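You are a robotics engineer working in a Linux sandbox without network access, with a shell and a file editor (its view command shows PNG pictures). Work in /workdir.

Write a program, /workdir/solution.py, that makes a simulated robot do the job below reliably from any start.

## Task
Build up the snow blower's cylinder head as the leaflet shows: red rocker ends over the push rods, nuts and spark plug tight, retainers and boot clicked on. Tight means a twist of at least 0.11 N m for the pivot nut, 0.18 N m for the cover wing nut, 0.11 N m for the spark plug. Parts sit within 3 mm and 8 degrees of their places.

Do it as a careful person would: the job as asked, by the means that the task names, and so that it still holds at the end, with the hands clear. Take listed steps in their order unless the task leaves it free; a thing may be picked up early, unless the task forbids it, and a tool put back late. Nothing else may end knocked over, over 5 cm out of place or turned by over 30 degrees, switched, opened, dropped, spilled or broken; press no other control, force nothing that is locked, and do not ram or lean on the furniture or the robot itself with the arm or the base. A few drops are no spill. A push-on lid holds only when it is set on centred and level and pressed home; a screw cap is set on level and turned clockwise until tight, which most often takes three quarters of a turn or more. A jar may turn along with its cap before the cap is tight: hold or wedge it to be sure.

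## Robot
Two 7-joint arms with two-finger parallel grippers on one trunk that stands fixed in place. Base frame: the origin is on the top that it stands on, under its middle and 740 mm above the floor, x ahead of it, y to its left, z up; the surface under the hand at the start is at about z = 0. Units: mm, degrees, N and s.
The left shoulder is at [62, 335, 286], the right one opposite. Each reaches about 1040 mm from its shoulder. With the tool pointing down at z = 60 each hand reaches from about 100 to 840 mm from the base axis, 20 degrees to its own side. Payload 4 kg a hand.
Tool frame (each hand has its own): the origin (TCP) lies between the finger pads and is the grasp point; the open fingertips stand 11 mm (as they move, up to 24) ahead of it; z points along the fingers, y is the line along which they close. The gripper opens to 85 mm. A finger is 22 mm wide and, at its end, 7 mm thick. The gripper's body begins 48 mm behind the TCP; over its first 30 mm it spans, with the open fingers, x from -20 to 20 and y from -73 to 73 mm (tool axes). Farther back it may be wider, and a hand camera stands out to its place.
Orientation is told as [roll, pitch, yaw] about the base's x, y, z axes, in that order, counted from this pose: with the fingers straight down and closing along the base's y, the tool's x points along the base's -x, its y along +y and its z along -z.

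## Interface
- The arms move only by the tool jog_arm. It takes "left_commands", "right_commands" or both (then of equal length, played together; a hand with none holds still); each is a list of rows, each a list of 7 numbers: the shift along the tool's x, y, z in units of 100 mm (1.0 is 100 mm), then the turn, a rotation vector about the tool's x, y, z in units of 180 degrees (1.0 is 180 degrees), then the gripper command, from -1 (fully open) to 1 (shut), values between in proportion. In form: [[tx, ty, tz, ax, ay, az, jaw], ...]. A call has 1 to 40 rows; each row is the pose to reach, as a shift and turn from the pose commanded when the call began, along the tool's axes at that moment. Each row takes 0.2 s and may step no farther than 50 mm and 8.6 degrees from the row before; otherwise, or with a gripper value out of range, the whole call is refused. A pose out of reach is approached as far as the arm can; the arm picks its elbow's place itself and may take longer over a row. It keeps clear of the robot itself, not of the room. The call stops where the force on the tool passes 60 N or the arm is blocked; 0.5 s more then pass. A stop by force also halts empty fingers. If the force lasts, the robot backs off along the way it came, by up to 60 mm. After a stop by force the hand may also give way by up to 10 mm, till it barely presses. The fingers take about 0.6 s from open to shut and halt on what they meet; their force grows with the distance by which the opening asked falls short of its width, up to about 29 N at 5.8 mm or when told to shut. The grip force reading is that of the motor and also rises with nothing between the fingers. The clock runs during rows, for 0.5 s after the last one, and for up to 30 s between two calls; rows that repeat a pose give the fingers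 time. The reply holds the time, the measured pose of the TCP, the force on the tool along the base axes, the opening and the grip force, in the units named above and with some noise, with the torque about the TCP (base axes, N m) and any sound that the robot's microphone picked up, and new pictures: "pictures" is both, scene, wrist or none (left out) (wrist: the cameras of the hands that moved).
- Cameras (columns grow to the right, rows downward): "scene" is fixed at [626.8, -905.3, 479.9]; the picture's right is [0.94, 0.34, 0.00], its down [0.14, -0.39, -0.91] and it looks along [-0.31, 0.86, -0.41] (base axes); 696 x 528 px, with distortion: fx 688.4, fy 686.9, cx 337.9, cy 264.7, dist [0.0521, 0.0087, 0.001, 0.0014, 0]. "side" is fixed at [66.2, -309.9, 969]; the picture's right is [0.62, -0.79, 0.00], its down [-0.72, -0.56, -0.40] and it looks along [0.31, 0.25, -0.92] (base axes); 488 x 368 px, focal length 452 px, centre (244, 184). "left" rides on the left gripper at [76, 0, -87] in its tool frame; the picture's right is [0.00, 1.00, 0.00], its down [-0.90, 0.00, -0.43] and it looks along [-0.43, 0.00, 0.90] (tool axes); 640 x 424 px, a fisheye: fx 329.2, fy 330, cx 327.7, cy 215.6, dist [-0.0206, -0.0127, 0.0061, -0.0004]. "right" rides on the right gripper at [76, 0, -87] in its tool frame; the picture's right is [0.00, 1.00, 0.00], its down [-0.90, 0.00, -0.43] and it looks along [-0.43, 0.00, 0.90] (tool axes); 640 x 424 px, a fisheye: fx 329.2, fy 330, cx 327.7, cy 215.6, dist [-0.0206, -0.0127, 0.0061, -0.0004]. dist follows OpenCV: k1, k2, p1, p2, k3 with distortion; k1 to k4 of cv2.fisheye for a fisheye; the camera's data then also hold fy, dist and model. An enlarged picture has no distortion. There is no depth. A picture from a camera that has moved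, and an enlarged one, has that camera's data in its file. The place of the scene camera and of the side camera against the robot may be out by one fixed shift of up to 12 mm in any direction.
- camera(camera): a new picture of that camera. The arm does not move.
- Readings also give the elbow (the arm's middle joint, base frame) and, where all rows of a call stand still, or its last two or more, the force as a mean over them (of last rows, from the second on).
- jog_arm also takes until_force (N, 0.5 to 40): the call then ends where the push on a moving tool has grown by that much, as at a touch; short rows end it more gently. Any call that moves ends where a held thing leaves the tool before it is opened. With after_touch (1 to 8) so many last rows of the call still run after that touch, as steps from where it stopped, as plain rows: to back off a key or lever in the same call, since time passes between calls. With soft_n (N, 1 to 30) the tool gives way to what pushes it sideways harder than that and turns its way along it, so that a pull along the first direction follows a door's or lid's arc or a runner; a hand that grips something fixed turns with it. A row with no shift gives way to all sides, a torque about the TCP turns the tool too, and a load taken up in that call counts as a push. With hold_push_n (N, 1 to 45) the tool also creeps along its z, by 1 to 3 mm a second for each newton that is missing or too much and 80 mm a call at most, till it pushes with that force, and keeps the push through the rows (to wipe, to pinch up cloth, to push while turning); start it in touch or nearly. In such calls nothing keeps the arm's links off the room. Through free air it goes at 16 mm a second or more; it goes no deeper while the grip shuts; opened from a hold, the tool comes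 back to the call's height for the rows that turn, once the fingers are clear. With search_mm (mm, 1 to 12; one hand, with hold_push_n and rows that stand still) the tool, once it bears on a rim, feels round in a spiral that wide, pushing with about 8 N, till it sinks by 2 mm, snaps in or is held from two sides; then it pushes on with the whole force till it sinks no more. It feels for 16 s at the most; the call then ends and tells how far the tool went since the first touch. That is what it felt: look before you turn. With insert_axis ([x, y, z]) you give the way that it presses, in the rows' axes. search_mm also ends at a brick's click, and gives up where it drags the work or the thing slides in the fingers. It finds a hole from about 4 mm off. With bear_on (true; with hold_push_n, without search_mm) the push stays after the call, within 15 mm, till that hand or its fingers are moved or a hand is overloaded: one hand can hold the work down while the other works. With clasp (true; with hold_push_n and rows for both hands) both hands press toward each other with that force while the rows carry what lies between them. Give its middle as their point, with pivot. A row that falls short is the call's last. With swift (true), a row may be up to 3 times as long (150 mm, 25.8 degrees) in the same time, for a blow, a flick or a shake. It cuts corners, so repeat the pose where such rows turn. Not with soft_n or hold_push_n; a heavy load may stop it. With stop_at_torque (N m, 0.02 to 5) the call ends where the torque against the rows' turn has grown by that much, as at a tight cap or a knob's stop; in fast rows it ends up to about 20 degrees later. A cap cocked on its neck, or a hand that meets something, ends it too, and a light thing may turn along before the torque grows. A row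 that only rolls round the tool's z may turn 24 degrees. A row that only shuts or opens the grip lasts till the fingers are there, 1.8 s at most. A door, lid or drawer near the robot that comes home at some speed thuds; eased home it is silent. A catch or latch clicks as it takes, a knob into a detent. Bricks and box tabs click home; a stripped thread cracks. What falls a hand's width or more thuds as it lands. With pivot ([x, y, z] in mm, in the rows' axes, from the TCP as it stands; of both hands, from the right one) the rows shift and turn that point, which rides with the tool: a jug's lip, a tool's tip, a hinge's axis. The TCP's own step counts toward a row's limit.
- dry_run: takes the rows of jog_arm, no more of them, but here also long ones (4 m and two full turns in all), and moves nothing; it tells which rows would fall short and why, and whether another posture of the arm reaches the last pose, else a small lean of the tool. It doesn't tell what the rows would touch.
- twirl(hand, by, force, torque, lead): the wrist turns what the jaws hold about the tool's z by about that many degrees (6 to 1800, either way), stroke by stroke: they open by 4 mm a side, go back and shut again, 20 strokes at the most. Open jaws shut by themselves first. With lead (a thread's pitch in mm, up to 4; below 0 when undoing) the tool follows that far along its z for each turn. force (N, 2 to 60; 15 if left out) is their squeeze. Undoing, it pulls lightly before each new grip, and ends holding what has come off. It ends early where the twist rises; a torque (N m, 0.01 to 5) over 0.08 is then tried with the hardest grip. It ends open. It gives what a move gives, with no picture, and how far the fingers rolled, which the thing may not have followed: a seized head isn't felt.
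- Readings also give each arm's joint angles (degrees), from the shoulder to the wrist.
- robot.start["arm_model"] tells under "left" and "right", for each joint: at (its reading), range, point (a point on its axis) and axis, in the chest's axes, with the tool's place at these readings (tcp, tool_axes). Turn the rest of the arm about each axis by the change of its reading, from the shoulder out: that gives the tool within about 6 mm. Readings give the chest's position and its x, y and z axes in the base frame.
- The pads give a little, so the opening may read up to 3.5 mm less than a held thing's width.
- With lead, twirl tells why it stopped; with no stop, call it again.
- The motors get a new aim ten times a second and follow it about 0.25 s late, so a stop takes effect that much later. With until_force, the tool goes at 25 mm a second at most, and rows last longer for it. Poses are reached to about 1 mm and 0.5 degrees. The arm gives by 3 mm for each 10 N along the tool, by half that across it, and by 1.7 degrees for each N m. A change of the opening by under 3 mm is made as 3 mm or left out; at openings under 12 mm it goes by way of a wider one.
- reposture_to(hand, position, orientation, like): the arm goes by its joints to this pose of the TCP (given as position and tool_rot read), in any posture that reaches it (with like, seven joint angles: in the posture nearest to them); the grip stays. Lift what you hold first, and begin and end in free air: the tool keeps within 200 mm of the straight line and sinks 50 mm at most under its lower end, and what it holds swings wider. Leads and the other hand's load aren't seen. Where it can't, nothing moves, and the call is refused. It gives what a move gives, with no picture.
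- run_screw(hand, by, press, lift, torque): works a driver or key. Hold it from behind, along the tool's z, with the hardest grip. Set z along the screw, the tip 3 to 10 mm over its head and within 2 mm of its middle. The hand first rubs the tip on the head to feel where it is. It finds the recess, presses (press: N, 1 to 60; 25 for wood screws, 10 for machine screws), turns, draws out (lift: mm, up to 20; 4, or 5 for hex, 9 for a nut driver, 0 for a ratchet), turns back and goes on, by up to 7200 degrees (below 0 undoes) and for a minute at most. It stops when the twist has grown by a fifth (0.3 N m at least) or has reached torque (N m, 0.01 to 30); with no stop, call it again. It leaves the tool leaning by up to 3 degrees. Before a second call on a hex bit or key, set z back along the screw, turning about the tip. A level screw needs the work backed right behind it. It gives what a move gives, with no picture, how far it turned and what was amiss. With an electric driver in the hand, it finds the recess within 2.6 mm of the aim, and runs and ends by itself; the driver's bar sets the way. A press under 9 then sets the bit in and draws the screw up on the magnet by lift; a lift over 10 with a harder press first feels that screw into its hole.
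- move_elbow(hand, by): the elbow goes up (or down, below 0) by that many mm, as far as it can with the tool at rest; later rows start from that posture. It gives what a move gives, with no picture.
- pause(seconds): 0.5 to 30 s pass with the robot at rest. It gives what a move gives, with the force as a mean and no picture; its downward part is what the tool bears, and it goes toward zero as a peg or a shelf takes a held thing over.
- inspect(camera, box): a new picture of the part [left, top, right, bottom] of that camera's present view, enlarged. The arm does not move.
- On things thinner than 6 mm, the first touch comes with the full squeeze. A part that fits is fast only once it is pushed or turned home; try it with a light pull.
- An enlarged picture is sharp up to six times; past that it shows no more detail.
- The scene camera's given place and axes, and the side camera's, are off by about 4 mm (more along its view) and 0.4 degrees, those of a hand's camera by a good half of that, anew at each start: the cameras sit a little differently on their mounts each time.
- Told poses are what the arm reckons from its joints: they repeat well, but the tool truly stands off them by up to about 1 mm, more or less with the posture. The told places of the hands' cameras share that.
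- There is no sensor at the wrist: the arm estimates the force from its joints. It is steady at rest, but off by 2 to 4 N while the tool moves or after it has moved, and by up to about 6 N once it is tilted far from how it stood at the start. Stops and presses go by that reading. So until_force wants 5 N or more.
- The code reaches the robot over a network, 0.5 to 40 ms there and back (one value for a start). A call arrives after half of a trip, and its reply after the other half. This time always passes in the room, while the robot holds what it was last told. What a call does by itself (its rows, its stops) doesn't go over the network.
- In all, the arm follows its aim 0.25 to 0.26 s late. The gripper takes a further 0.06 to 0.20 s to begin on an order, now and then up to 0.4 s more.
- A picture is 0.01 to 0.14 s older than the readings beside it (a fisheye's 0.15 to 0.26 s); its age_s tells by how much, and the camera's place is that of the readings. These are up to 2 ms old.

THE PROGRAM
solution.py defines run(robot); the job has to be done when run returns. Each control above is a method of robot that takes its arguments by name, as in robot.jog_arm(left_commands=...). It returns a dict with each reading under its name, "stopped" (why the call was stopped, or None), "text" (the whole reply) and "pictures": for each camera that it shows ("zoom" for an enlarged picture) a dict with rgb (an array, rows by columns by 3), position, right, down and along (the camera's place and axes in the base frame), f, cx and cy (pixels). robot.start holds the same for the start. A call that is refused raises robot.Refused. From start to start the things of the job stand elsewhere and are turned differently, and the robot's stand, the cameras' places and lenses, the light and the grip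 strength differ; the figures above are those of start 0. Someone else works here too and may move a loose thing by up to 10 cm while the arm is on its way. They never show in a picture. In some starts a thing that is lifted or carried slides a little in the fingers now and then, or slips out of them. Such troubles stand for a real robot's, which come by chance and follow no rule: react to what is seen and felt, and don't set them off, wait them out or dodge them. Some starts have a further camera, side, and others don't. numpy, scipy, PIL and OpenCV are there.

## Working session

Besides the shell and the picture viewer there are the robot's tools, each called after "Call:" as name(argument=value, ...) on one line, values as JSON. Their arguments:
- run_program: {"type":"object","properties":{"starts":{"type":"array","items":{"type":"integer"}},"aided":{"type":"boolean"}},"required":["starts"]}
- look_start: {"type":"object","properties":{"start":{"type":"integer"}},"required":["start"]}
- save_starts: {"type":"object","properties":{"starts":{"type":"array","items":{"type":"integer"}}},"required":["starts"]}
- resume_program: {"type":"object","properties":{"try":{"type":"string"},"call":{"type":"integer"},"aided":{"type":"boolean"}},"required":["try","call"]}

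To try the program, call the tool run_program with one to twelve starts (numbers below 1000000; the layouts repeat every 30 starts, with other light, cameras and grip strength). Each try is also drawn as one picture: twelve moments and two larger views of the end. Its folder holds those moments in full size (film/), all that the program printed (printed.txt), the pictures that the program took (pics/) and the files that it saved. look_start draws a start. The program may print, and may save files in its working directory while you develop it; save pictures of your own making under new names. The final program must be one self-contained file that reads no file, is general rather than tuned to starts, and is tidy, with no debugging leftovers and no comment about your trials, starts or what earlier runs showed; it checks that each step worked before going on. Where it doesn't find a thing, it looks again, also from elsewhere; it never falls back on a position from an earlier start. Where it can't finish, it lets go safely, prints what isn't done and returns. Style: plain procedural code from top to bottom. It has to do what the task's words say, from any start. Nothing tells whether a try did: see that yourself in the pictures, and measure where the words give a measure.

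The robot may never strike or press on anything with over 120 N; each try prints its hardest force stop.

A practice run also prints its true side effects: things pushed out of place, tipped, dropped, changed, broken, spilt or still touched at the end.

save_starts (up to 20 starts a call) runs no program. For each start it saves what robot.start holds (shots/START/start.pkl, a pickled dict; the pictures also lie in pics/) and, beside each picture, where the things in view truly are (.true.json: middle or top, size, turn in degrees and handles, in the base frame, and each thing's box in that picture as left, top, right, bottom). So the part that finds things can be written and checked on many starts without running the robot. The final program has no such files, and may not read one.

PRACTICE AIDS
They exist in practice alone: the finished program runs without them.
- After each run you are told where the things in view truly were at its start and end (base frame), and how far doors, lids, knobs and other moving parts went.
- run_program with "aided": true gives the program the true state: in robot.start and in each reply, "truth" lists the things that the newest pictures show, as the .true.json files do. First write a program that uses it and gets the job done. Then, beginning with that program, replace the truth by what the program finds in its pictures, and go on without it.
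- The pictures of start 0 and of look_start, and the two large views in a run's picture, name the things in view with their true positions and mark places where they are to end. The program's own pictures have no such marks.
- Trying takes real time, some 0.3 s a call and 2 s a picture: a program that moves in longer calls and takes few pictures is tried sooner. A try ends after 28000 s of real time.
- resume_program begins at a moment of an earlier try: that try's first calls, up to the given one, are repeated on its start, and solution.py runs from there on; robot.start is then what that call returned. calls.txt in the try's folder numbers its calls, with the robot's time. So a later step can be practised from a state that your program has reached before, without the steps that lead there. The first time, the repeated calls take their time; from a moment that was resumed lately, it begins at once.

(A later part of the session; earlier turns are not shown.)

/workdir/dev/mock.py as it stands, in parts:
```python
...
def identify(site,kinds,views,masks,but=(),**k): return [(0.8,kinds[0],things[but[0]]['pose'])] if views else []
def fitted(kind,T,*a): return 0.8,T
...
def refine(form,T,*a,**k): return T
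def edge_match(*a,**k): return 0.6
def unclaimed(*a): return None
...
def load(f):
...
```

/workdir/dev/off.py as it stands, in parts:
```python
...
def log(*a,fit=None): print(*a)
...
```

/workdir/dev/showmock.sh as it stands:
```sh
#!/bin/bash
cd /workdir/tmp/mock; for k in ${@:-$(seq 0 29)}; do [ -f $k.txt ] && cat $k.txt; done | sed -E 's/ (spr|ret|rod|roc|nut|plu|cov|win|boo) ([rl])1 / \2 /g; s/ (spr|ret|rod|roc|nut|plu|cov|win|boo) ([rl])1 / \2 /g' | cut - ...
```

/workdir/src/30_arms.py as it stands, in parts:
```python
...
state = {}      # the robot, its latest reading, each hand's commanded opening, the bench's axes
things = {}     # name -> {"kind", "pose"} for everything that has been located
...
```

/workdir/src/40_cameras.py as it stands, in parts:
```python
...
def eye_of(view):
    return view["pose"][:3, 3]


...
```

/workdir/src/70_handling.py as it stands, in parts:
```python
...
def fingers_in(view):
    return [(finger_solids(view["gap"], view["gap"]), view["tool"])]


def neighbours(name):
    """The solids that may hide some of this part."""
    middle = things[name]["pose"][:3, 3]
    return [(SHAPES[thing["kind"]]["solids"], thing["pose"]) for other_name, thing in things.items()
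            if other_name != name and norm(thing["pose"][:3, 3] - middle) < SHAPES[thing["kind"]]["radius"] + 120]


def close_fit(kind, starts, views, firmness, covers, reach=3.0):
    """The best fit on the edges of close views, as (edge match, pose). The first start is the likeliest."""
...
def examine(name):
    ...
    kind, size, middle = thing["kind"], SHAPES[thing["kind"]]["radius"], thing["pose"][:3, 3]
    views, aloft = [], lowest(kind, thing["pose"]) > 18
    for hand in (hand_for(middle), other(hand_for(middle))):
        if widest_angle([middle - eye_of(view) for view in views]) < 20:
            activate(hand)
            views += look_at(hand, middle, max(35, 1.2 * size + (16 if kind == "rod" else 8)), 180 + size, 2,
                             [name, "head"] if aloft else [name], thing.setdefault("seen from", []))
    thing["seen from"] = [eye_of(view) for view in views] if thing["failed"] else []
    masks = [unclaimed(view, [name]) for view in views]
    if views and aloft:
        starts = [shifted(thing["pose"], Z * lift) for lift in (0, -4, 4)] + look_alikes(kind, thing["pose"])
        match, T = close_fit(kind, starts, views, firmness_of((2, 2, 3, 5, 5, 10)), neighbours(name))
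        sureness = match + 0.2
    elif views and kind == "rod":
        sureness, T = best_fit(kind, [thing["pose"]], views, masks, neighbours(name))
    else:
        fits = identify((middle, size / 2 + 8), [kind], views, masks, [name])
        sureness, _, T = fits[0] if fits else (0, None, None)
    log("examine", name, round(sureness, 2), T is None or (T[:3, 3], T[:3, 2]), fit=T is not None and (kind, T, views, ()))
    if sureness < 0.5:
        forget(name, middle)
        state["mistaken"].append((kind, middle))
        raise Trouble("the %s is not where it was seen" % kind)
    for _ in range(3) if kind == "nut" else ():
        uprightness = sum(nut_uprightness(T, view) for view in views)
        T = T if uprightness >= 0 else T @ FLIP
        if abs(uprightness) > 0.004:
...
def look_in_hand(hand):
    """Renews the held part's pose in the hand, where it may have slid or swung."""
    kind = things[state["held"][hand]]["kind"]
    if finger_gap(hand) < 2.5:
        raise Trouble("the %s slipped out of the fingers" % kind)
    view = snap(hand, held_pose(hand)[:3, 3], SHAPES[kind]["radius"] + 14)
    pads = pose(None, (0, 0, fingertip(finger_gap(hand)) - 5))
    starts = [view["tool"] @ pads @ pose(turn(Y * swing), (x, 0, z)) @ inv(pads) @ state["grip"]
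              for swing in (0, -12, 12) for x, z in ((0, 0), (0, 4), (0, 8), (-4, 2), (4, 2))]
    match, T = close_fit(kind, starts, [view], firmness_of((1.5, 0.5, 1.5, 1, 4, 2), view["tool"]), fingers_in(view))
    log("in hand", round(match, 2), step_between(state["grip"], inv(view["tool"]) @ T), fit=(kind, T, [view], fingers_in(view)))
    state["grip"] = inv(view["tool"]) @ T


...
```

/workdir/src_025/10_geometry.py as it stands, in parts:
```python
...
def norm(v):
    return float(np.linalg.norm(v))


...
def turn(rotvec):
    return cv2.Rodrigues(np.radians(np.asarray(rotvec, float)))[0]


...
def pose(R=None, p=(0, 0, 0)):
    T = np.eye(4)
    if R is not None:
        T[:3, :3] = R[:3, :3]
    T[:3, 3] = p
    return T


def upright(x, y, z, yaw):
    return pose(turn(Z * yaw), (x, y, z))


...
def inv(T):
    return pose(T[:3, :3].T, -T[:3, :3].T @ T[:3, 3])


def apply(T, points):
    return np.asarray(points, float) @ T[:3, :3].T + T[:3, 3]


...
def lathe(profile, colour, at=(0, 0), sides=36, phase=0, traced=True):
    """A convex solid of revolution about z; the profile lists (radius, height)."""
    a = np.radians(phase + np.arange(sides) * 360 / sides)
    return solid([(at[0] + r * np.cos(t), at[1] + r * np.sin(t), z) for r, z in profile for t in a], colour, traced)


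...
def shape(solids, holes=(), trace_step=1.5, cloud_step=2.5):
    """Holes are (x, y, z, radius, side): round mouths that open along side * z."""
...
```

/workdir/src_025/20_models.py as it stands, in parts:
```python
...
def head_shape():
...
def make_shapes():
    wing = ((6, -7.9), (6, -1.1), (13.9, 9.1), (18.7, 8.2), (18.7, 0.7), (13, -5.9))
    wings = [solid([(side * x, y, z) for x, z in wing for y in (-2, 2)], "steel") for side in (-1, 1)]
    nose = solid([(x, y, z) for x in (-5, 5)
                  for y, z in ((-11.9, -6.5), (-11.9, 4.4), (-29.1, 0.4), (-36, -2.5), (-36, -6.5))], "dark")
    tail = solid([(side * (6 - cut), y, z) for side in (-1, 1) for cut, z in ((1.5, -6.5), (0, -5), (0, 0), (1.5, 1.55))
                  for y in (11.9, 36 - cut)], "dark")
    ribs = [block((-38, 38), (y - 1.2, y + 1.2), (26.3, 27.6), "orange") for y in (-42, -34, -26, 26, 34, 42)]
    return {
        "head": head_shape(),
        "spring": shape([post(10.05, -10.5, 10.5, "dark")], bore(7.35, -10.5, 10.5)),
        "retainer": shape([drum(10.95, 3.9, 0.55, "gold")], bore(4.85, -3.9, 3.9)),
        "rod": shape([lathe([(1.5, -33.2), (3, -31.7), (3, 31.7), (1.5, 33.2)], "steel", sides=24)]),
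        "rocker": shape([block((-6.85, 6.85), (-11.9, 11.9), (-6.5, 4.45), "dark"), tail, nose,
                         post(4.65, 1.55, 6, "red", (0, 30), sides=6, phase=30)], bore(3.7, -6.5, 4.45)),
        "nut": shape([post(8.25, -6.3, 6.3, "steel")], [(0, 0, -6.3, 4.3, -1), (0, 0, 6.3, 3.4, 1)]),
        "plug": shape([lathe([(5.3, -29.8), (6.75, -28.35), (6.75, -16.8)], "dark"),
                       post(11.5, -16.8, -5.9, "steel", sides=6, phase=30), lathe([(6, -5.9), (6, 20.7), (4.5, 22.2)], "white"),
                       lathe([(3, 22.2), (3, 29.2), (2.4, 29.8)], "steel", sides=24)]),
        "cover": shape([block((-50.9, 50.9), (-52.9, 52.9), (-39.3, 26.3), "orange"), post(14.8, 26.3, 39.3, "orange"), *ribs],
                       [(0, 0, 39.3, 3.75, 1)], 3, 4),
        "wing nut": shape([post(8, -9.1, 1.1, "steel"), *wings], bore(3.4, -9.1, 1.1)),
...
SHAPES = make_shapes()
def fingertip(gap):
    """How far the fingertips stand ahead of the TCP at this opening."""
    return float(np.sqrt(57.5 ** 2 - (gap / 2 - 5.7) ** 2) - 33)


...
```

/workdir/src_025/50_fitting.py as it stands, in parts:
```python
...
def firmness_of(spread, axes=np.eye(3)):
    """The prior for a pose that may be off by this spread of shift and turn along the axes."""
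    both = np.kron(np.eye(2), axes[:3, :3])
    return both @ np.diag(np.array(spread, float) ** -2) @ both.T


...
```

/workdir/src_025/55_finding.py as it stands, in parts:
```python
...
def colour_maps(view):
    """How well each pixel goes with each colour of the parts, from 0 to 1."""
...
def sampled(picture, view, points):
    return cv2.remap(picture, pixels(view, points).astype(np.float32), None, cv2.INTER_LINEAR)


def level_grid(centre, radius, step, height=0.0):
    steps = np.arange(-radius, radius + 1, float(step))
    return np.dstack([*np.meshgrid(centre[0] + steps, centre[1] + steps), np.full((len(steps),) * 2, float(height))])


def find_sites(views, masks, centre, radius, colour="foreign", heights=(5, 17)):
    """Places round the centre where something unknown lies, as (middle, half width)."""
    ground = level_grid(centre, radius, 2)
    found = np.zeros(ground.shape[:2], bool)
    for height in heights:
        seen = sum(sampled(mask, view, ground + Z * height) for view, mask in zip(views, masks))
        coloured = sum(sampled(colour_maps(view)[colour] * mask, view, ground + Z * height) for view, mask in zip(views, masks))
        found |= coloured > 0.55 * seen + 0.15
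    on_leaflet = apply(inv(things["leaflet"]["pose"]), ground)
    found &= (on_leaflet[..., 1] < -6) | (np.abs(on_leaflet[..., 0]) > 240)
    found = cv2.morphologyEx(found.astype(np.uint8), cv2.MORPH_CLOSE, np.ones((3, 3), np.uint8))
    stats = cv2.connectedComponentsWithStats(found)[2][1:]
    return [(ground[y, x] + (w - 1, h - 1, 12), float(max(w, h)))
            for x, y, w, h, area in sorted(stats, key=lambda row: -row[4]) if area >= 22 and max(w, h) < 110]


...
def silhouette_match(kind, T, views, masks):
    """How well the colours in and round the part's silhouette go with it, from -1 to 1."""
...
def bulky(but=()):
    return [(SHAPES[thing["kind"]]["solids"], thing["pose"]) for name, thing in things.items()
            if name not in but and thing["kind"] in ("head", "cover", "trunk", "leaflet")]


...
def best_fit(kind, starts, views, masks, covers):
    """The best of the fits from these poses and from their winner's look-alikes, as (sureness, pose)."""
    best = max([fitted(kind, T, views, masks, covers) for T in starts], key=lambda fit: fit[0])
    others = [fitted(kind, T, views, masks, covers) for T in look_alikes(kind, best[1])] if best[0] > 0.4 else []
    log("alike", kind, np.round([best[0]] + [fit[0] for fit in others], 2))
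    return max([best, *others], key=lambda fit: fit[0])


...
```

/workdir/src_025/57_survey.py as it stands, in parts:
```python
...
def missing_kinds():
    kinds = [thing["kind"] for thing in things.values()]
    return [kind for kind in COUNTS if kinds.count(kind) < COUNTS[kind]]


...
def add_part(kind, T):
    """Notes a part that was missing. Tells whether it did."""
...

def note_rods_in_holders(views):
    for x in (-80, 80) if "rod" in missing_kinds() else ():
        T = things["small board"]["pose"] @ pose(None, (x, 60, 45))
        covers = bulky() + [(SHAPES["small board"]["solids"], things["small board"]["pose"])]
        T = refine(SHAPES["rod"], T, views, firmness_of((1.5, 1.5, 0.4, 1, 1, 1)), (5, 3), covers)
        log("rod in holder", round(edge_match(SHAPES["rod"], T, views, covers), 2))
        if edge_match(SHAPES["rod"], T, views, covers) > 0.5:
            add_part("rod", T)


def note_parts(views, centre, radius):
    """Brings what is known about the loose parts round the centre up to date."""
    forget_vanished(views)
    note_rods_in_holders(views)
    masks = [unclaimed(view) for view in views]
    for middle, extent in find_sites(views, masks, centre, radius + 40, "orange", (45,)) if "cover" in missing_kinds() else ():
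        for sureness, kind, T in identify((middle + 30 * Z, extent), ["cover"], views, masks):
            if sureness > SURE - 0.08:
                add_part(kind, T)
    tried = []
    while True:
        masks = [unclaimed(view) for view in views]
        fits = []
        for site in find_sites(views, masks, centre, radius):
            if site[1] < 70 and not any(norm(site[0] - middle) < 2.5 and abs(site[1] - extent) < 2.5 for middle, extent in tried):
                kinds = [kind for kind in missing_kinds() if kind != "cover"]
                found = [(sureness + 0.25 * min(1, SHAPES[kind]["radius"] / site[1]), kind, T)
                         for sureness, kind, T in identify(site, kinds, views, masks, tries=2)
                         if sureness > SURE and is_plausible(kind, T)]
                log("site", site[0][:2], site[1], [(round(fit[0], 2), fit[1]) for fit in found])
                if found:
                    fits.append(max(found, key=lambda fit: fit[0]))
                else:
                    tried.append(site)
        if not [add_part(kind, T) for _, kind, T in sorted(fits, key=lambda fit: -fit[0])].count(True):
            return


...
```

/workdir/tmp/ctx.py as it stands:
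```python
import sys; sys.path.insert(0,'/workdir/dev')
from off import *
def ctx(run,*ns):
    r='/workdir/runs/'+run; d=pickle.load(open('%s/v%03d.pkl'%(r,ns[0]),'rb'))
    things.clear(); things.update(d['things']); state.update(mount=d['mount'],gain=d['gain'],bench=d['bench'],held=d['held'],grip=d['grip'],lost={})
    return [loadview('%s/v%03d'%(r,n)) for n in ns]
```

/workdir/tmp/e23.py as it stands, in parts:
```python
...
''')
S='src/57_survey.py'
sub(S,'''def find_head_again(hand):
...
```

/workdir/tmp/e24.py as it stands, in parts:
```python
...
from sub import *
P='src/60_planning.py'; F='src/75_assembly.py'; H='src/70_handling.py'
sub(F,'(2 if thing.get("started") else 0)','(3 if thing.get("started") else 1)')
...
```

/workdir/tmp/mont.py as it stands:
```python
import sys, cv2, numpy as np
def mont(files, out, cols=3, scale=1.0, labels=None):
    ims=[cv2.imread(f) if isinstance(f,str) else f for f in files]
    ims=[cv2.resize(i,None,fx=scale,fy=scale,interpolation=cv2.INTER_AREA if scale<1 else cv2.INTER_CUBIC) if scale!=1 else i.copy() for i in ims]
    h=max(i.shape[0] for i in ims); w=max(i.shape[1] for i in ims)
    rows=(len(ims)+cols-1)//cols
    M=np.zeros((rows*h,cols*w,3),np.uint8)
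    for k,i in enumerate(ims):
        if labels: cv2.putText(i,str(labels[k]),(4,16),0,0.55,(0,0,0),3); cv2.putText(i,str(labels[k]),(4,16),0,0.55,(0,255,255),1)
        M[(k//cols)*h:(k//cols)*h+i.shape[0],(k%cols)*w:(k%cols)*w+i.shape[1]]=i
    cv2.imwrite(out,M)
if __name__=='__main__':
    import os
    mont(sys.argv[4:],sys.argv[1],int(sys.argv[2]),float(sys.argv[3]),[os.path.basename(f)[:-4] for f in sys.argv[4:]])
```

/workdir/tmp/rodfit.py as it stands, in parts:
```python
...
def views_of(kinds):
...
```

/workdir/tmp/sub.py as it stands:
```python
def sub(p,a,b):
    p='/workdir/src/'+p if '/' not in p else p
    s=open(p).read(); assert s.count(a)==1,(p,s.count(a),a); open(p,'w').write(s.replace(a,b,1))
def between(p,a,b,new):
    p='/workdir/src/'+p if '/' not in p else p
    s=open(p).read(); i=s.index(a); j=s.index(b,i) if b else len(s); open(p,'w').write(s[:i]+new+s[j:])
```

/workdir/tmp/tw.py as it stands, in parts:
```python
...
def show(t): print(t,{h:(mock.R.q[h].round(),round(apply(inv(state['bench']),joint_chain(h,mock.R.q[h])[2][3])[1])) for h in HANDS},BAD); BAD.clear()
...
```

```bash
cd /workdir; grep -n -A14 "in hand 0.59" runs/030_start163/log.txt | cut -c1-200; cat > tmp/rodfit3.py <<'E'
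from rodfit import *
form=SHAPES['rod']; w0=form['weight'].copy()
side=np.abs(form['along'][:,2])>0.99
V=list(views_of(['rod']))
for k in (0.1,0.04):
  form['weight']=w0*np.where(side,k,1)
  for d,sw in (((0,0,0),0),((0,0,3),0),((0,0,5.5),0),((0,0,0),10),((0,0,0),-10)):
    errs=[]
    for run,n,l in V[::2]:
        if (run,n)==('030_start163',97): continue
        view=ctx(run,n)[0]; hand=view['hand']; kind=things[state['held'][hand]]['kind']
        if kind!='rod': continue
        true=state['grip'].copy()
        pads = pose(None, (0, 0, fingertip(view['gap']) - 5))
        g=inv(pads @ pose(turn(Y*sw),d) @ inv(pads))@true
        starts = [view["tool"] @ pads @ pose(turn(Y * swing), (x, 0, z)) @ inv(pads) @ g
              for swing in (0, -12, 12) for x, z in ((0, 0), (0, 4), (0, 8), (-4, 2), (4, 2))]
        m,T=close_fit(kind,starts,[view],firmness_of((1.5, 0.5, 1.5, 1, 4, 2), view["tool"]), fingers_in(view))
        T=inv(view['tool'])@T
        errs.append(norm(apply(T,(0,0,-33))-apply(true,(0,0,-33))))
    print(k,d,sw,np.percentile(errs,[50,75,90,100]).round(1),(np.array(errs)>2).mean().round(2))
E
export OMP_NUM_THREADS=1; cd tmp; time python3 rodfit3.py
```

```text
137:in hand 0.59 [-1.69  0.13  1.99 -0.04 -3.62  0.27]
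138-#54 inspect -> v021 0 spring
139-head 0.63 [ 0.01 -0.61  0.    0.    0.   -0.07]
140-line up 2.1 3.5
141-#55 jog_arm right {'right_commands': 3} t 111.5 p [262.0, -120.2, 119.9] r [-0.7, 3.4, -104.9] F [-0.1, -0.7, 0.0] T [0.06, -0.08, 0.07] g 19.9 34.1 q [49, 15, 7, 133, -8, 31, 40] 
142-#56 jog_arm right {'right_commands': 17, 'until_force': 7} t 115.1 p [261.8, -120.9, 89.0] r [-0.7, 3.5, -104.9] F [-0.6, -0.4, -0.5] T [0.01, 0.01, 0.01] g 19.9 33.9 q [47, 20, 5, 135, -10, 23, 4
143-landed 5.14
144-#57 jog_arm right {'right_commands': 3, 'hold_push_n': 8, 'search_mm': 3} t 117.4 p [262.0, -120.6, 82.3] r [-0.9, 3.1, -105.0] F [1.0, -1.4, 0.8] T [0.08, 0.25, 0.1] g 19.9 33.0 q [47, 21, 4, 135
145-searched -1.55
146-#58 jog_arm right {'right_commands': 1} t 118.3 p [261.9, -120.7, 82.2] r [-0.9, 3.1, -105.0] F [0.3, -0.2, -0.4] T [-0.05, 0.09, 0.01] g 31.9 0.0 q [47, 21, 4, 135, -10, 22, 42] 
147-#59 jog_arm right {'right_commands': 3} t 119.4 p [261.9, -120.6, 117.0] r [-0.8, 3.2, -105.0] F [0.1, -1.1, -0.4] T [0.08, 0.0, 0.04] g 31.9 0.0 q [48, 15, 6, 133, -8, 30, 39] 
148-#60 inspect -> v022 0 spring
149-head 0.62 [0.05 0.64 0.   0.   0.   0.04]
150-#61 inspect -> v023 0 spring
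151-on seat spring 1 0.65 [ 0.07  0.15 -1.04] 0.6 26
--
577:in hand 0.59 [-7.2   0.08  0.4  -0.12 -9.93 -0.19]
578-#356 jog_arm right {'right_commands': 3} t 824.4 p [321.8, -311.1, 76.2] r [0.0, -0.4, -134.9] F [0.1, -0.2, 0.9] T [0.09, 0.0, 0.05] g 6.0 31.9 q [13, 21, 11, 138, -10, 22, 52] 
579-#357 jog_arm right {'right_commands': 4, 'until_force': 6} t 825.9 p [322.5, -310.1, 71.2] r [0.0, -0.4, -134.9] F [0.2, -0.5, 1.3] T [0.12, 0.05, 0.05] g 6.0 31.8 q [13, 22, 11, 138, -10, 21, 52]
580-#358 jog_arm right {'right_commands': 1} t 827.1 p [322.5, -310.1, 71.2] r [0.0, -0.4, -134.4] F [0.7, 0.6, 0.9] T [-0.07, 0.16, 0.07] g 22.8 0.0 q [13, 22, 10, 138, -10, 21, 52] 
581-#359 jog_arm right {'right_commands': 4} t 828.6 p [321.8, -310.0, 121.0] r [0.1, -0.3, -134.4] F [-0.1, 0.2, -0.8] T [-0.05, -0.05, 0.06] g 22.8 0.1 q [18, 13, 17, 135, -6, 33, 49] 
582-#360 jog_arm right {'right_commands': 5} t 830.6 p [319.1, -310.9, 149.0] r [0.2, -12.2, -120.3] F [0.4, 0.5, 0.6] T [-0.05, 0.17, 0.04] g 22.8 0.0 q [28, 14, 16, 127, 7, 48, 42] 
583-#361 jog_arm right {'right_commands': 1} t 832.1 p [319.0, -310.9, 148.9] r [0.2, -12.2, -120.3] F [0.1, 0.7, 0.9] T [-0.08, 0.14, 0.05] g 85.2 0.0 q [28, 14, 16, 127, 7, 48, 43] 
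584-#362 inspect -> v098 4 rod
585-#363 jog_arm right {'right_commands': 16} t 836.5 p [321.4, -330.3, 149.0] r [-0.2, -12.0, 140.0] F [1.0, 0.3, 0.0] T [-0.1, 0.13, 0.06] g 85.2 0.1 q [20, 17, 35, 126, -19, 53, -13] 
586-#364 inspect -> v099 4 rod
587-alike rod [0.34]
588-examine rod 1 0.34 (array([ 315.26, -323.07,   33.18]), array([ 0., -0.,  1.]))
589-forget rod 1 [ 312.05 -321.97   32.78]
590-TROUBLE the rod is not where it was seen
591-#365 jog_arm right {'right_commands': 3} t 838.2 p [321.5, -330.3, 149.1] r [-0.2, -12.0, 140.1] F [1.0, 0.3, 0.0] T [-0.11, 0.13, 0.07] g 85.2 0.0 q [20, 17, 35, 126, -19, 53, -13] 
0.1 (0, 0, 0) 0 [0.3 0.4 0.6 1.1] 0.0
0.1 (0, 0, 3) 0 [0.9 1.6 2.1 6.9] 0.19
0.1 (0, 0, 5.5) 0 [1.2 1.6 1.9 6.3] 0.05
0.1 (0, 0, 0) 10 [0.4 0.5 0.8 3. ] 0.02
0.1 (0, 0, 0) -10 [0.6 6.6 8.  9.7] 0.37
0.04 (0, 0, 0) 0 [0.3 0.4 0.7 1.1] 0.0
0.04 (0, 0, 3) 0 [0.9 1.2 2.1 6.9] 0.16
0.04 (0, 0, 5.5) 0 [1.1 1.5 2.  8.4] 0.09
0.04 (0, 0, 0) 10 [0.4 0.6 0.9 7.7] 0.07
0.04 (0, 0, 0) -10 [0.7 6.6 8.  9.7] 0.42
real	1m20.266s
user	0m53.275s
sys	0m0.262s
```

```bash
cd /workdir; cat > tmp/rodfit4.py <<'E'
from ctx import *
views=ctx('030_start163',98,99)
T0=things['rod 1']['pose']; print(T0[:3,3],T0[:3,2])
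masks=[unclaimed(v,['rod 1']) for v in views]
import time; t=time.time()
for ext in (12,24,40):
    r=identify((T0[:3,3],ext),['rod'],views,masks,['rod 1']); print(ext,[(round(s,2),T[:3,3].round(1),T[:3,2].round(2)) for s,k,T in r],time.time()-t)
print(fitted('rod',upright(322.5,-310.1,33.2,0),views,masks,[]))
res=[(fitted('rod',upright(T0[0,3]+x,T0[1,3]+y,33.2,0),views,masks,[])) for x in range(-18,19,6) for y in range(-18,19,6)]
print(sorted([(round(s,2),tuple(T[:2,3].round())) for s,T in res])[::-1][:12],time.time()-t)
E
export OMP_NUM_THREADS=1; cd tmp; python3 rodfit4.py; cd ..; python3 tmp/mont.py tmp/m.png 2 0.8 runs/030_start163/v098.png runs/030_start163/v099.png; dev/showmock.sh 17 19 22 18 6
```

```text
[ 312.05 -321.97   32.78] [0.15 0.15 0.98]
alike rod [0.43]
12 [(0.43, array([ 319.6, -315.6,   33.1]), array([ 0., -0.,  1.]))] 0.2443251609802246
alike rod [0.43]
24 [(0.43, array([ 319.6, -315.6,   33.1]), array([ 0., -0.,  1.]))] 0.4483067989349365
alike rod [0.74]
40 [(0.74, array([ 322.3, -310.1,   33.3]), array([ 0., -0.,  1.]))] 0.755326509475708
(0.7438551216982839, array([[   1.  ,    0.04,    0.  ,  322.32],
       [  -0.04,    1.  ,   -0.  , -310.07],
       [  -0.  ,    0.  ,    1.  ,   33.27],
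       [   0.  ,    0.  ,    0.  ,    1.  ]]))
[(0.74, (np.float64(322.0), np.float64(-310.0))), (0.48, (np.float64(318.0), np.float64(-305.0))), (0.48, (np.float64(318.0), np.float64(-305.0))), (0.48, (np.float64(318.0), np.float64(-305.0))), (0.44, (np.float64(319.0), np.float64(-316.0))), (0.44, (np.float64(319.0), np.float64(-316.0))), (0.39, (np.float64(327.0), np.float64(-315.0))), (0.39, (np.float64(327.0), np.float64(-315.0))), (0.36, (np.float64(325.0), np.float64(-304.0))), (0.36, (np.float64(317.0), np.float64(-320.0))), (0.34, (np.float64(329.0), np.float64(-318.0))), (0.34, (np.float64(315.0), np.float64(-311.0)))] 2.7151432037353516
17  r spr r2>r1(17s) ret l1>l3>l2>r1~ r l l r r nut r1[84] nut r2>r1[84] plu r3>r2>r1[296] r win l1[296] boo l3>r2>r1(20s) t 1172 pics 182 unw 20 elbow 62 {}
19  r l l ret l2>l1>l3>l2>l1(17s)~ l l l roc l2>l1 nut l1[84] nut l1[84] plu r2>r1[296] r win r2>r1[296] boo r2>r1 t 1029 pics 178 unw 14 elbow 197 {}
22  spr l2>r1 spr l2>r1 r ret r2>r1>r3>r2>r1~ r r roc l2>r1 r nut r3>l2>r1[84] nut r1[84] plu r2>r1[296] r win r1[296] boo r3>r2>r1S(24s) t 1218 pics 194 unw 24 elbow 236 {'wall left arrive<drive<go<trav': 236}
18  l spr l2>r1 l ret l2>r1 r r r r nut l1[84] nut l2>r1[80] plu r2>r1[296] r win r1[296] boo r3>l2>r1 t 1014 pics 164 unw 10 elbow 269 {'wall left arrive<drive<go<trav': 269}
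```

View /workdir/tmp/m.png

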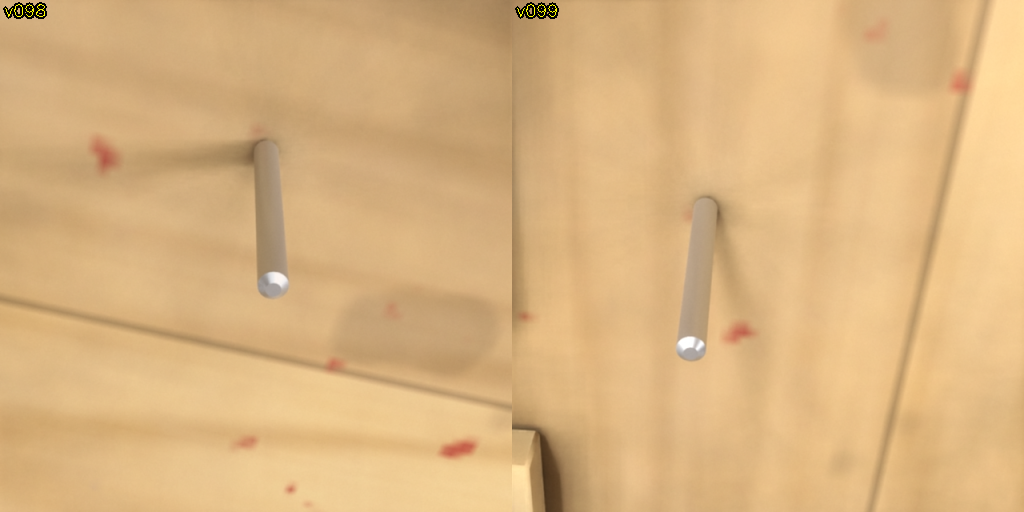

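```bash
cd /workdir; sed -n '590,760p' runs/030_start163/log.txt | grep -E "inspect|found|TROUBLE|rod in|examine" | cut -c1-120 | head -50; cat > tmp/rodfit5.py <<'E'
from ctx import *
import sys
for ns in eval(sys.argv[1]):
    views=ctx('030_start163',*ns)
    masks=[unclaimed(v) for v in views]
    centre=np.array([312,-322,0.]); 
    for colour in ('foreign','white','grey'):
        ground=level_grid(centre,190,2)
        seen = sum(sampled(mask, view, ground + Z * 65.5) for view, mask in zip(views, masks))
        col = sum(sampled(colour_maps(view)[colour] * mask, view, ground + Z * 65.5) for view, mask in zip(views, masks))
        found=col>0.55*seen+0.15
        st=cv2.connectedComponentsWithStats(found.astype(np.uint8))
        small=[(tuple(ground[int(round(c[1])),int(round(c[0])),:2].round().tolist()),int(s[4])) for s,c in zip(st[2][1:],st[3][1:]) if s[4]<22]
        print(ns,colour,len(small),[s for s in small if norm(np.array(s[0])-(322,-310))<8])
E
export OMP_NUM_THREADS=1; cd tmp; python3 rodfit5.py "[(100,101),(102,103),(104,105),(106,107)]"
```

```text
TROUBLE the rod is not where it was seen
#368 inspect -> v100 4 rod
#370 inspect -> v101 4 rod
rod in holder 0.0
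rod in holder 0.0
#372 inspect -> v102 4 rod
#374 inspect -> v103 4 rod
rod in holder 0.26
rod in holder 0.72
#379 inspect -> v104 4 rod
#381 inspect -> v105 4 rod
rod in holder 0.0
rod in holder 0.0
#383 inspect -> v106 4 rod
#385 inspect -> v107 4 rod
#387 inspect -> v108 4 rod
#389 inspect -> v109 4 rod
#392 inspect -> v110 4 rod
rod in holder 0.0
rod in holder 0.0
#397 inspect -> v111 4 rod
#399 inspect -> v112 4 rod
rod in holder 0.36
rod in holder 0.66
#402 inspect -> v113 4 rod
#404 inspect -> v114 4 rod
rod in holder 0.0
rod in holder 0.0
#406 inspect -> v115 4 rod
#408 inspect -> v116 4 rod
#410 inspect -> v117 4 rod
#412 inspect -> v118 4 rod
#414 inspect -> v119 4 rod
rod in holder 0.0
rod in holder 0.0
#422 inspect -> v120 4 rod
#424 inspect -> v121 4 rod
rod in holder 0.24
rod in holder 0.68
#426 inspect -> v122 4 rod
#428 inspect -> v123 4 rod
#432 inspect -> v124 4 rod
#437 inspect -> v125 4 rod
#439 inspect -> v126 4 rod
rod in holder 0.0
rod in holder 0.0
#441 inspect -> v127 4 rod
#447 inspect -> v128 4 rod
rod in holder 0.0
rod in holder 0.0
(100, 101) foreign 9 [((322.0, -310.0), 7)]
(100, 101) white 15 [((322.0, -310.0), 8)]
(100, 101) grey 9 [((322.0, -310.0), 7)]
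(102, 103) foreign 1 []
(102, 103) white 1 []
(102, 103) grey 1 []
(104, 105) foreign 8 [((324.0, -310.0), 11)]
(104, 105) white 7 [((324.0, -312.0), 13)]
(104, 105) grey 4 [((324.0, -310.0), 10)]
(106, 107) foreign 0 []
(106, 107) white 0 []
(106, 107) grey 0 []
```

```bash
cd /workdir; cp -r src src_030; cat > tmp/e1.py <<'E'
from sub import *
sub('src/55_finding.py','''colour="foreign", heights=(5, 17)):''','''colour="foreign", heights=(5, 17), least=22):''')
sub('src/55_finding.py','''if area >= 22 and''','''if area >= least and''')
between('src/57_survey.py','def note_rods_in_holders(views):','def note_parts(views, centre, radius):','''def note_standing_rods(views, centre, radius):
    """Notes rods that stand in their holders or on end. They mirror the wood, so only their edges and tips show."""
    board, masks = things["small board"]["pose"], [unclaimed(view) for view in views]
    covers = bulky() + [(SHAPES["small board"]["solids"], board)]
    starts = [(board @ pose(None, (x, 60, 45)), 0.5) for x in (-80, 80)]
    starts += [(pose(None, (*tip[:2], level + 33.2)), 0.58) for level in (0, 11.8)
               for tip, extent in find_sites(views, masks, centre, radius, "foreign", (level + 65.5,), 3) if extent < 7]
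    for T, least in starts:
        T = refine(SHAPES["rod"], T, views, firmness_of((1.5, 1.5, 0.4, 1, 1, 1)), (5, 3), covers)
        log("standing rod", round(edge_match(SHAPES["rod"], T, views, covers), 2), T[:3, 3], least)
        if edge_match(SHAPES["rod"], T, views, covers) > least:
            add_part("rod", T)


''')
sub('src/57_survey.py','''    note_rods_in_holders(views)
''','''    if "rod" in missing_kinds():
        note_standing_rods(views, centre, radius)
''')
sub('src/70_handling.py','''    elif views and kind == "rod":
        sureness, T = best_fit(kind, [thing["pose"]], views, masks, neighbours(name))
    else:
        fits = identify((middle, size / 2 + 8), [kind], views, masks, [name])
        sureness, _, T = fits[0] if fits else (0, None, None)
''','''    elif views and kind == "rod":
        sureness, T = best_fit(kind, [thing["pose"]], views, masks, neighbours(name))
    if sureness < 0.5 and not aloft:
        fits = identify((middle, 40 if kind == "rod" else size / 2 + 8), [kind], views, masks, [name])
        sureness, _, T = fits[0] if fits else (0, None, None)
''')
sub('src/70_handling.py','''    masks = [unclaimed(view, [name]) for view in views]
    if views and aloft:''','''    masks, sureness, T = [unclaimed(view, [name]) for view in views], 0, None
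    if views and aloft:''')
sub('src/70_handling.py','''    match, T = close_fit(kind, starts, [view], firmness_of((1.5, 0.5, 1.5, 1, 4, 2), view["tool"]), fingers_in(view))
''','''    match, T = close_fit("held rod" if kind == "rod" else kind, starts, [view],
                         firmness_of((1.5, 0.5, 1.5, 1, 4, 2), view["tool"]), fingers_in(view))
''')
sub('src/20_models.py','''    return {
        "head": head_shape(),''','''    rod = shape([lathe([(1.5, -33.2), (3, -31.7), (3, 31.7), (1.5, 33.2)], "steel", sides=24)])
    return {
        "head": head_shape(),''')
sub('src/20_models.py','''        "rod": shape([lathe([(1.5, -33.2), (3, -31.7), (3, 31.7), (1.5, 33.2)], "steel", sides=24)]),
''','''        "rod": rod,
        # Between the fingers a rod's sides look the same however it has slid, so its ends count for more.
        "held rod": {**rod, "weight": rod["weight"] * np.where(np.abs(rod["along"][:, 2]) > 0.99, 0.1, 1)},
''')
E
cat tmp/sub.py; PYTHONPATH=tmp python3 tmp/e1.py; cat dev/off.py | head -30; cat > tmp/rodfit6.py <<'E'
from ctx import *
import off,glob,re
L=[]
def lg(*a,**k):
    if a[0]=='standing rod' and a[3]>0.55: L.append((a[1],a[2].round().tolist()))
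note_standing_rods.__globals__['log']=lg
for ns in [(100,101),(104,105)]:
    views=ctx('030_start163',*ns); state['mistaken']=[]; L.clear()
    note_standing_rods(views,np.array([312,-322,0.]),190); print(ns,sorted(L)[::-1][:4],things.get('rod 1',{}).get('pose',np.eye(4))[:3,3])
for f in sorted(glob.glob('/workdir/runs/0[23][05]_start*/log.txt')):
    run=f.split('/')[3]; last=[]; groups=[]
    for l in open(f):
        m=re.search(r'inspect -> v(\d+)',l)
        if m: last.append(int(m.group(1)))
        if l.startswith('board') and last[-2:] not in groups: groups.append(last[-2:])
    out=[]
    for g in groups[:3]:
        views=ctx(run,*g); state['mistaken']=[]; L.clear()
        if 'leaflet' not in things: continue
        v=views[0]; d=v['pose'][:3,:3]@np.array([(v['rgb'].shape[1]/2-v['centre'][0])/v['f'],(v['rgb'].shape[0]/2-v['centre'][1])/v['f'],1]); c=eye_of(v)-d*eye_of(v)[2]/d[2]
        note_standing_rods(views,c,190)
        hold=[apply(things['small board']['pose'],(x,60,45)) for x in (-80,80)]
        out.append((len(L),sorted([s for s,p in L if min(norm(np.array(p)-h) for h in hold)>8])[::-1][:2]))
    print(run,out)
E
export OMP_NUM_THREADS=1; cd tmp; python3 rodfit6.py
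```

```text
def sub(p,a,b):
    p='/workdir/src/'+p if '/' not in p else p
    s=open(p).read(); assert s.count(a)==1,(p,s.count(a),a); open(p,'w').write(s.replace(a,b,1))
def between(p,a,b,new):
    p='/workdir/src/'+p if '/' not in p else p
    s=open(p).read(); i=s.index(a); j=s.index(b,i) if b else len(s); open(p,'w').write(s[:i]+new+s[j:])
"""offline: the solution's code with recorded views"""
import sys,glob,pickle,os,time; sys.path.insert(0,'/workdir/tmp')
from mont import mont
for _f in sorted(glob.glob('/workdir/src/*.py')): exec(compile(open(_f).read(),_f,'exec'))
np.set_printoptions(precision=2,suppress=True,linewidth=200)
RUNS=sorted(glob.glob('/workdir/runs/008_*'),key=lambda r:int(r.split('start')[1]))
def metas(run):
    out=[]
    for f in sorted(glob.glob(run+'/v*.pkl')):
        d=pickle.load(open(f,'rb')); d['file']=f[:-4]; out.append(d)
    return out
def reset(): state['mount']={h:np.zeros(6) for h in HANDS}
reset()
def loadview(d):
    if isinstance(d,str): d={**pickle.load(open(d+'.pkl','rb')),'file':d}
    v=make_view({**d['pic'],'rgb':cv2.imread(d['file']+'.png')[:,:,::-1].copy()},d['hand'],d['tool'],d['gap']); v['file']=d['file']; v['tag']=d['tag']; return v
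def overlay(items,v,k=1,covers=(),crop=None):
    im=cv2.resize(v['rgb'][:,:,::-1],None,fx=k,fy=k,interpolation=cv2.INTER_CUBIC)
    for j,(sh,T) in enumerate(items):
        if isinstance(sh,str): sh=SHAPES[sh]
        for p in pixels(v,apply(T,sh['points'][outline(sh,T,v,covers)])): cv2.circle(im,tuple(np.round(((p+.5)*k-.5)*8).astype(int).tolist()),7,(0,255,0),-1,cv2.LINE_AA,3)
    if crop: m=im.shape[0]//2; c=int(m*crop); im=im[m-c:m+c,im.shape[1]//2-c:im.shape[1]//2+c]
    return im

KIND={'valve spring':'spring','spring retainer':'retainer','push rod':'rod','rocker arm':'rocker','pivot nut':'nut','valve cover':'cover','cover wing nut':'wing nut','spark plug':'plug','plug boot':'boot'}
def col(v,P):
    uv=pixels(v,P).round().astype(int); ok=((uv>0)&(uv<np.array(v['rgb'].shape[1::-1])-1)).all(1); return v['smooth'][uv[ok,1],uv[ok,0]]
def setup(r):
    cal=pickle.load(open('/workdir/dev/cal.pkl','rb')); M=metas(r); th=[d for d in M if d['tag']=='calib'][0]['things']
    things.clear(); things.update({k:dict(t) for k,t in th.items() if 'tilt' not in t}); state['gain']={}
(100, 101) [(0.58, [322.0, -310.0, 33.0]), (0.17, [237.0, -174.0, 45.0]), (0.11, [382.0, -496.0, 33.0]), (0.09, [165.0, -395.0, 33.0])] [0. 0. 0.]
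(104, 105) [(0.45, [323.0, -311.0, 33.0]), (0.31, [458.0, -196.0, 45.0]), (0.2, [442.0, -321.0, 45.0]), (0.2, [438.0, -348.0, 45.0])] [0. 0. 0.]
020_start0 []
025_start121 [(12, [0.65, 0.56]), (5, [0.36, 0.23])]
025_start125 [(9, [0.67, 0.4]), (8, [0.5, 0.45]), (6, [0.2, 0.17])]
025_start126 [(7, [0.73, 0.62]), (14, [0.51, 0.45]), (4, [0.15, 0.13])]
025_start127 [(13, [0.69, 0.28]), (2, [0.52, 0.52]), (9, [0.12, 0.1])]
025_start128 [(8, [0.63, 0.6]), (4, [0.31, 0.11])]
025_start131 [(12, [0.69, 0.62]), (2, [0.28, 0.0])]
025_start132 [(10, [0.6, 0.47]), (7, [0.56, 0.52])]
025_start135 [(10, [0.65, 0.56]), (5, [0.55, 0.45]), (3, [0.18, 0.12])]
025_start138 [(8, [0.61, 0.56]), (2, [0.36, 0.27]), (10, [0.28, 0.23])]
025_start142 [(7, [0.5, 0.19]), (5, [0.51, 0.5])]
025_start146 [(13, [0.64, 0.4]), (3, [0.3, 0.19])]
025_start149 [(9, [0.57, 0.44]), (11, [0.55, 0.53])]
030_start150 [(6, [0.52, 0.45]), (11, [0.52, 0.41])]
030_start152 [(10, [0.63, 0.6]), (11, [0.53, 0.48]), (7, [0.26, 0.06])]
030_start153 [(9, [0.67, 0.2]), (2, [0.29, 0.17])]
030_start154 [(12, [0.64, 0.59]), (10, [0.2, 0.16]), (11, [0.15, 0.14])]
030_start159 [(12, [0.63, 0.38]), (10, [0.54, 0.5]), (10, [0.18, 0.14])]
030_start160 [(7, [0.63, 0.3]), (2, [0.37, 0.1])]
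030_start163 [(13, [0.66, 0.61]), (9, [0.32, 0.29]), (16, [0.33, 0.26])]
030_start164 [(14, [0.66, 0.65]), (6, [0.33, 0.29]), (7, [0.17, 0.13])]
030_start166 [(16, [0.71, 0.51]), (6, [0.38, 0.21])]
030_start167 [(6, [0.21, 0.19]), (6, [0.44, 0.42])]
030_start171 [(14, [0.7, 0.57]), (26, [0.5, 0.24]), (12, [0.46, 0.43])]
030_start172 [(9, [0.64, 0.41]), (7, [0.49, 0.32]), (7, [0.14, 0.12])]
```

```bash
cd /workdir; for f in runs/02[2-5]_start*/log.txt runs/030_start*/log.txt; do grep -E "^forget|TROUBLE|head again" $f | cut -c1-70 | sed "s|^|$(echo $f | cut -d/ -f2) |"; done | grep -v start163 | grep -v "^024" | awk '{k=$1; $1=""; if(k!=p){printf "\n%s:",k; p=k}; printf "%s;",$0}' | sed -E 's/TROUBLE the //g; s/\[[^]]*\]//g' | cut -c1-260
```

```text
022_start32: spring is not seen under the hand; forget spring 1 ; spring is not where it was seen;
022_start35: right hand was stopped on its way; right hand was stopped on its way; right hand was stopped on its way; right hand was stopped on its way; right hand was stopped on its way; right hand was stopped on its way; right hand was stopped on its way; ri
022_start37: nut does not go down its thread; cylinder head is not where it was seen; head again 0.25 ; forget wing nut 1 ; wing nut is not on its seat; head again 0.25 ; TROUBLE no wing nut was found; TROUBLE no wing nut was found; TROUBLE no wing nut was fou
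022_start38: retainer did not click on; retainer did not click on; retainer did not click on; retainer did not click on; retainer did not click on; retainer did not click on; retainer did not click on; retainer did not click on;
022_start39: nut is not seen under the hand; forget nut 1 ; nut is not where it was seen; wing nut does not go down its thread; boot has slid too far in the fingers;
022_start44: forget rocker 2 ; rocker is not where it was seen; TROUBLE it found no way there; nothing moved; TROUBLE it found no way there; nothing moved; wing nut does not go down its thread;
022_start49: nut does not go down its thread; nut does not go down its thread; nut does not go down its thread; forget wing nut 1 ; wing nut is not on its seat; TROUBLE no wing nut was found; TROUBLE no wing nut was found; TROUBLE no wing nut was found; TROUBL
022_start54: cylinder head is not where it was seen; head again 0.25 ; cylinder head is not where it was seen; head again 0.28 ;
022_start55: nut does not go down its thread;
022_start59: retainer was not picked up; forget retainer 1 ; retainer was not picked up; forget retainer 1 ; nut does not go down its thread; nut does not go down its thread; forget wing nut 1 ; wing nut is not on its seat; TROUBLE no wing nut was found; TROUB
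023_start61: rod is not on its seat; head again 0.7 ; TROUBLE there is no free way for the right hand; TROUBLE there is no free way for the right hand; TROUBLE there is no free way for the right hand; TROUBLE there is no free way for the right hand; TROUBLE th
023_start65: right hand was stopped on its way; forget rod 1 ; TROUBLE there is no way to grasp the rod; TROUBLE there is no way to grasp the rod; TROUBLE there is no way to grasp the rod; forget rod 1 ; rod is not where it was seen; forget rod 1 ; rod is not 
023_start67: right hand was stopped on its way; right hand was stopped on its way; right hand was stopped on its way; right hand was stopped on its way; right hand was stopped on its way; right hand was stopped on its way; right hand was stopped on its way; ri
023_start68: retainer did not click on; TROUBLE there is no free way for the right hand; TROUBLE there is no free way for the right hand; TROUBLE there is no free way for the right hand; TROUBLE there is no free way for the right hand; TROUBLE there is no free
023_start71: head again 0.44 ; spring is not seen under the hand; right hand was stopped on its way; forget rod 1 ; TROUBLE there is no way to grasp the rod; TROUBLE there is no way to grasp the rod; forget rod 1 ; rod is not where it was seen; forget rod 1 ; 
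023_start72: retainer was not picked up; forget retainer 2 ; retainer is not where it was seen; TROUBLE there is no way to grasp the retainer; TROUBLE there is no way to grasp the retainer; TROUBLE there is no way to grasp the retainer; TROUBLE there is no way
023_start79: right hand was stopped on its way; forget rocker 1 ; rocker was not picked up; forget rocker 1 ; rocker was not picked up; forget rocker 2 ; nut does not get tight;
023_start81: retainer did not click on; retainer did not click on;
023_start86: retainer did not click on; rocker is not seen under the hand; forget rocker 1 ; rocker is not where it was seen;
023_start88: retainer did not click on; retainer did not click on; forget wing nut 1 ; wing nut is not where it was seen;
025_start121: retainer did not click on; TROUBLE there is no free way for the right hand;
025_start125: right hand was stopped on its way; forget retainer 2 ; TROUBLE there is no way to grasp the retainer; TROUBLE there is no way to grasp the retainer; TROUBLE there is no way to grasp the retainer; TROUBLE there is no way to grasp the retainer; TRO
025_start126: nut was not picked up; forget nut 2 ; nut is not seen where it should be under the hand; nut does not get tight;
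025_start127: wing nut is not seen where it should be under the hand; forget wing nut 1 ; wing nut is not where it was seen;
025_start128: retainer did not click on;
025_start131: spring has slid too far in the fingers;
025_start132: forget retainer 2 ; retainer is not where it was seen; retainer slipped out of the fingers; forget retainer 2 ;
025_start135: rocker is not seen where it should be under the hand; TROUBLE there is no free way for the right hand; forget rocker 1 ; rocker is not where it was seen; nut was not picked up; forget nut 2 ; nut does not get tight;
025_start138: nut was not picked up; forget nut 2 ; nut is not where it was seen; right hand was stopped on its way; forget nut 2 ; plug was not picked up; forget plug 1 ;
025_start146: spring has slid too far in the fingers; retainer did not click on;
025_start149: cover is not on its seat; head again 0.7 ;
030_start152: right hand was stopped on its way; forget spring 1 ; left hand was stopped on its way; forget rocker 1 ; right hand was stopped on its way; forget plug 1 ;
030_start153: right hand was stopped on its way; forget rocker 2 ;
030_start154: spring is not seen where it should be under the hand; spring was not picked up; forget spring 2 ; spring is not where it was seen; retainer was not picked up; forget retainer 1 ; retainer is not where it was seen;
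030_start159: nut is not seen where it should be under the hand; forget nut 1 ; nut is not where it was seen;
030_start160: nut does not get tight; TROUBLE it found no way there; nothing moved; left hand was stopped on its way;
030_start164: spring was not picked up; forget spring 1 ; right hand was stopped on its way; forget rocker 1 ;
030_start172: right hand was stopped on its way; forget plug 1 ; boot is not seen where it should be under the hand; forget boot 1 ; boot is not where it was seen;
```

```bash
cd /workdir; cat > tmp/rodfit6.py <<'E'
from ctx import *
import off,glob,re
def cands(views,centre,radius,drop=()):
    for n in drop: things.pop(n,None)
    board, masks = things["small board"]["pose"], [unclaimed(view) for view in views]
    covers = bulky() + [(SHAPES["small board"]["solids"], board)]
    out=[]
    for level in (0,11.8):
        for tip, extent in find_sites(views, masks, centre, radius, "foreign", (level + 65.5,), 3):
            if extent<7:
                T = refine(SHAPES["rod"], pose(None, (*tip[:2], level + 33.2)), views, firmness_of((1.5, 1.5, 0.4, 1, 1, 1)), (5, 3), covers)
                out.append((round(edge_match(SHAPES["rod"], T, views, covers),2),round(edge_match(SHAPES["held rod"], T, views, covers),2),round(silhouette_match('rod',T,views,masks),2),T[:3,3].round().tolist()))
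    return sorted(out)[::-1]
for ns in [(100,101),(104,105)]:
    views=ctx('030_start163',*ns); print(ns,cands(views,np.array([312,-322,0.]),190)[:2])
for f in sorted(glob.glob('/workdir/runs/030_start*/log.txt')):
    run=f.split('/')[3]; last=[]; groups=[]
    for l in open(f):
        m=re.search(r'inspect -> v(\d+)',l)
        if m: last.append(int(m.group(1)))
        if l.startswith('board') and last[-2:] not in groups: groups.append(last[-2:])
    Th=pickle.load(open('/workdir/runs/%s/cp_0.pkl'%run,'rb'))[1]
    for j,g in enumerate(groups[:2]):
        views=ctx(run,*g); things.update(Th)
        v=views[0]; d=v['pose'][:3,:3]@np.array([(v['rgb'].shape[1]/2-v['centre'][0])/v['f'],(v['rgb'].shape[0]/2-v['centre'][1])/v['f'],1]); c=eye_of(v)-d*eye_of(v)[2]/d[2]
        print(run,'false',[x[:3] for x in cands(views,c,190)[:2]], 'true',[x[:3] for x in cands(views,c,190,['rod 1','rod 2'])[:2]] if j==0 else '')
E
export OMP_NUM_THREADS=1; cd tmp; python3 rodfit6.py
```

```text
(100, 101) [(0.58, 0.54, 0.6, [322.0, -310.0, 33.0]), (0.17, 0.15, 0.4, [237.0, -174.0, 45.0])]
(104, 105) [(0.45, 0.46, 0.66, [323.0, -311.0, 33.0]), (0.31, 0.24, 0.49, [458.0, -196.0, 45.0])]
030_start150 false [(0.45, 0.37, 0.3), (0.31, 0.28, 0.36)] true [(0.65, 0.62, 0.46), (0.63, 0.55, 0.42)]
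030_start150 false [(0.6, 0.46, 0.49), (0.52, 0.41, 0.39)] true 
030_start152 false [(0.21, 0.25, 0.39), (0.15, 0.18, 0.49)] true [(0.65, 0.56, 0.38), (0.63, 0.57, 0.51)]
030_start152 false [(0.54, 0.46, 0.37), (0.48, 0.34, 0.43)] true 
030_start153 false [(0.17, 0.22, 0.48), (0.16, 0.24, 0.4)] true [(0.7, 0.65, 0.53), (0.67, 0.55, 0.41)]
030_start153 false [] true 
030_start154 false [(0.38, 0.33, 0.29), (0.32, 0.3, 0.39)] true [(0.67, 0.63, 0.49), (0.64, 0.6, 0.47)]
030_start154 false [(0.46, 0.28, 0.01), (0.26, 0.18, 0.13)] true 
030_start159 false [(0.38, 0.31, 0.34), (0.32, 0.4, 0.27)] true [(0.64, 0.59, 0.52), (0.63, 0.55, 0.41)]
030_start159 false [(0.31, 0.2, 0.29), (0.3, 0.23, 0.32)] true 
030_start160 false [(0.3, 0.31, 0.44), (0.29, 0.29, 0.44)] true [(0.67, 0.64, 0.52), (0.63, 0.47, 0.37)]
030_start160 false [(0.1, 0.16, 0.4)] true 
030_start163 false [(0.39, 0.3, 0.36), (0.34, 0.4, 0.37)] true [(0.67, 0.61, 0.48), (0.67, 0.59, 0.48)]
030_start163 false [(0.32, 0.31, 0.22), (0.16, 0.24, 0.46)] true 
030_start164 false [(0.33, 0.38, 0.38), (0.26, 0.29, 0.39)] true [(0.69, 0.62, 0.48), (0.67, 0.64, 0.49)]
030_start164 false [(0.29, 0.45, 0.36), (0.28, 0.36, 0.16)] true 
030_start166 false [(0.52, 0.41, 0.41), (0.29, 0.25, 0.41)] true [(0.71, 0.6, 0.41), (0.66, 0.6, 0.39)]
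030_start166 false [(0.21, 0.19, 0.29), (0.2, 0.22, 0.41)] true 
030_start167 false [(0.19, 0.19, 0.46), (0.18, 0.15, 0.47)] true [(0.7, 0.65, 0.52), (0.64, 0.61, 0.52)]
030_start167 false [(0.26, 0.27, 0.37), (0.26, 0.24, 0.34)] true 
030_start171 false [(0.44, 0.33, 0.43), (0.4, 0.27, 0.41)] true [(0.7, 0.62, 0.41), (0.67, 0.61, 0.51)]
030_start171 false [(0.5, 0.37, 0.43), (0.18, 0.16, 0.33)] true 
030_start172 false [(0.35, 0.38, 0.38), (0.22, 0.24, 0.45)] true [(0.66, 0.63, 0.44), (0.64, 0.54, 0.34)]
030_start172 false [(0.41, 0.36, 0.39), (0.37, 0.43, 0.38)] true 
```

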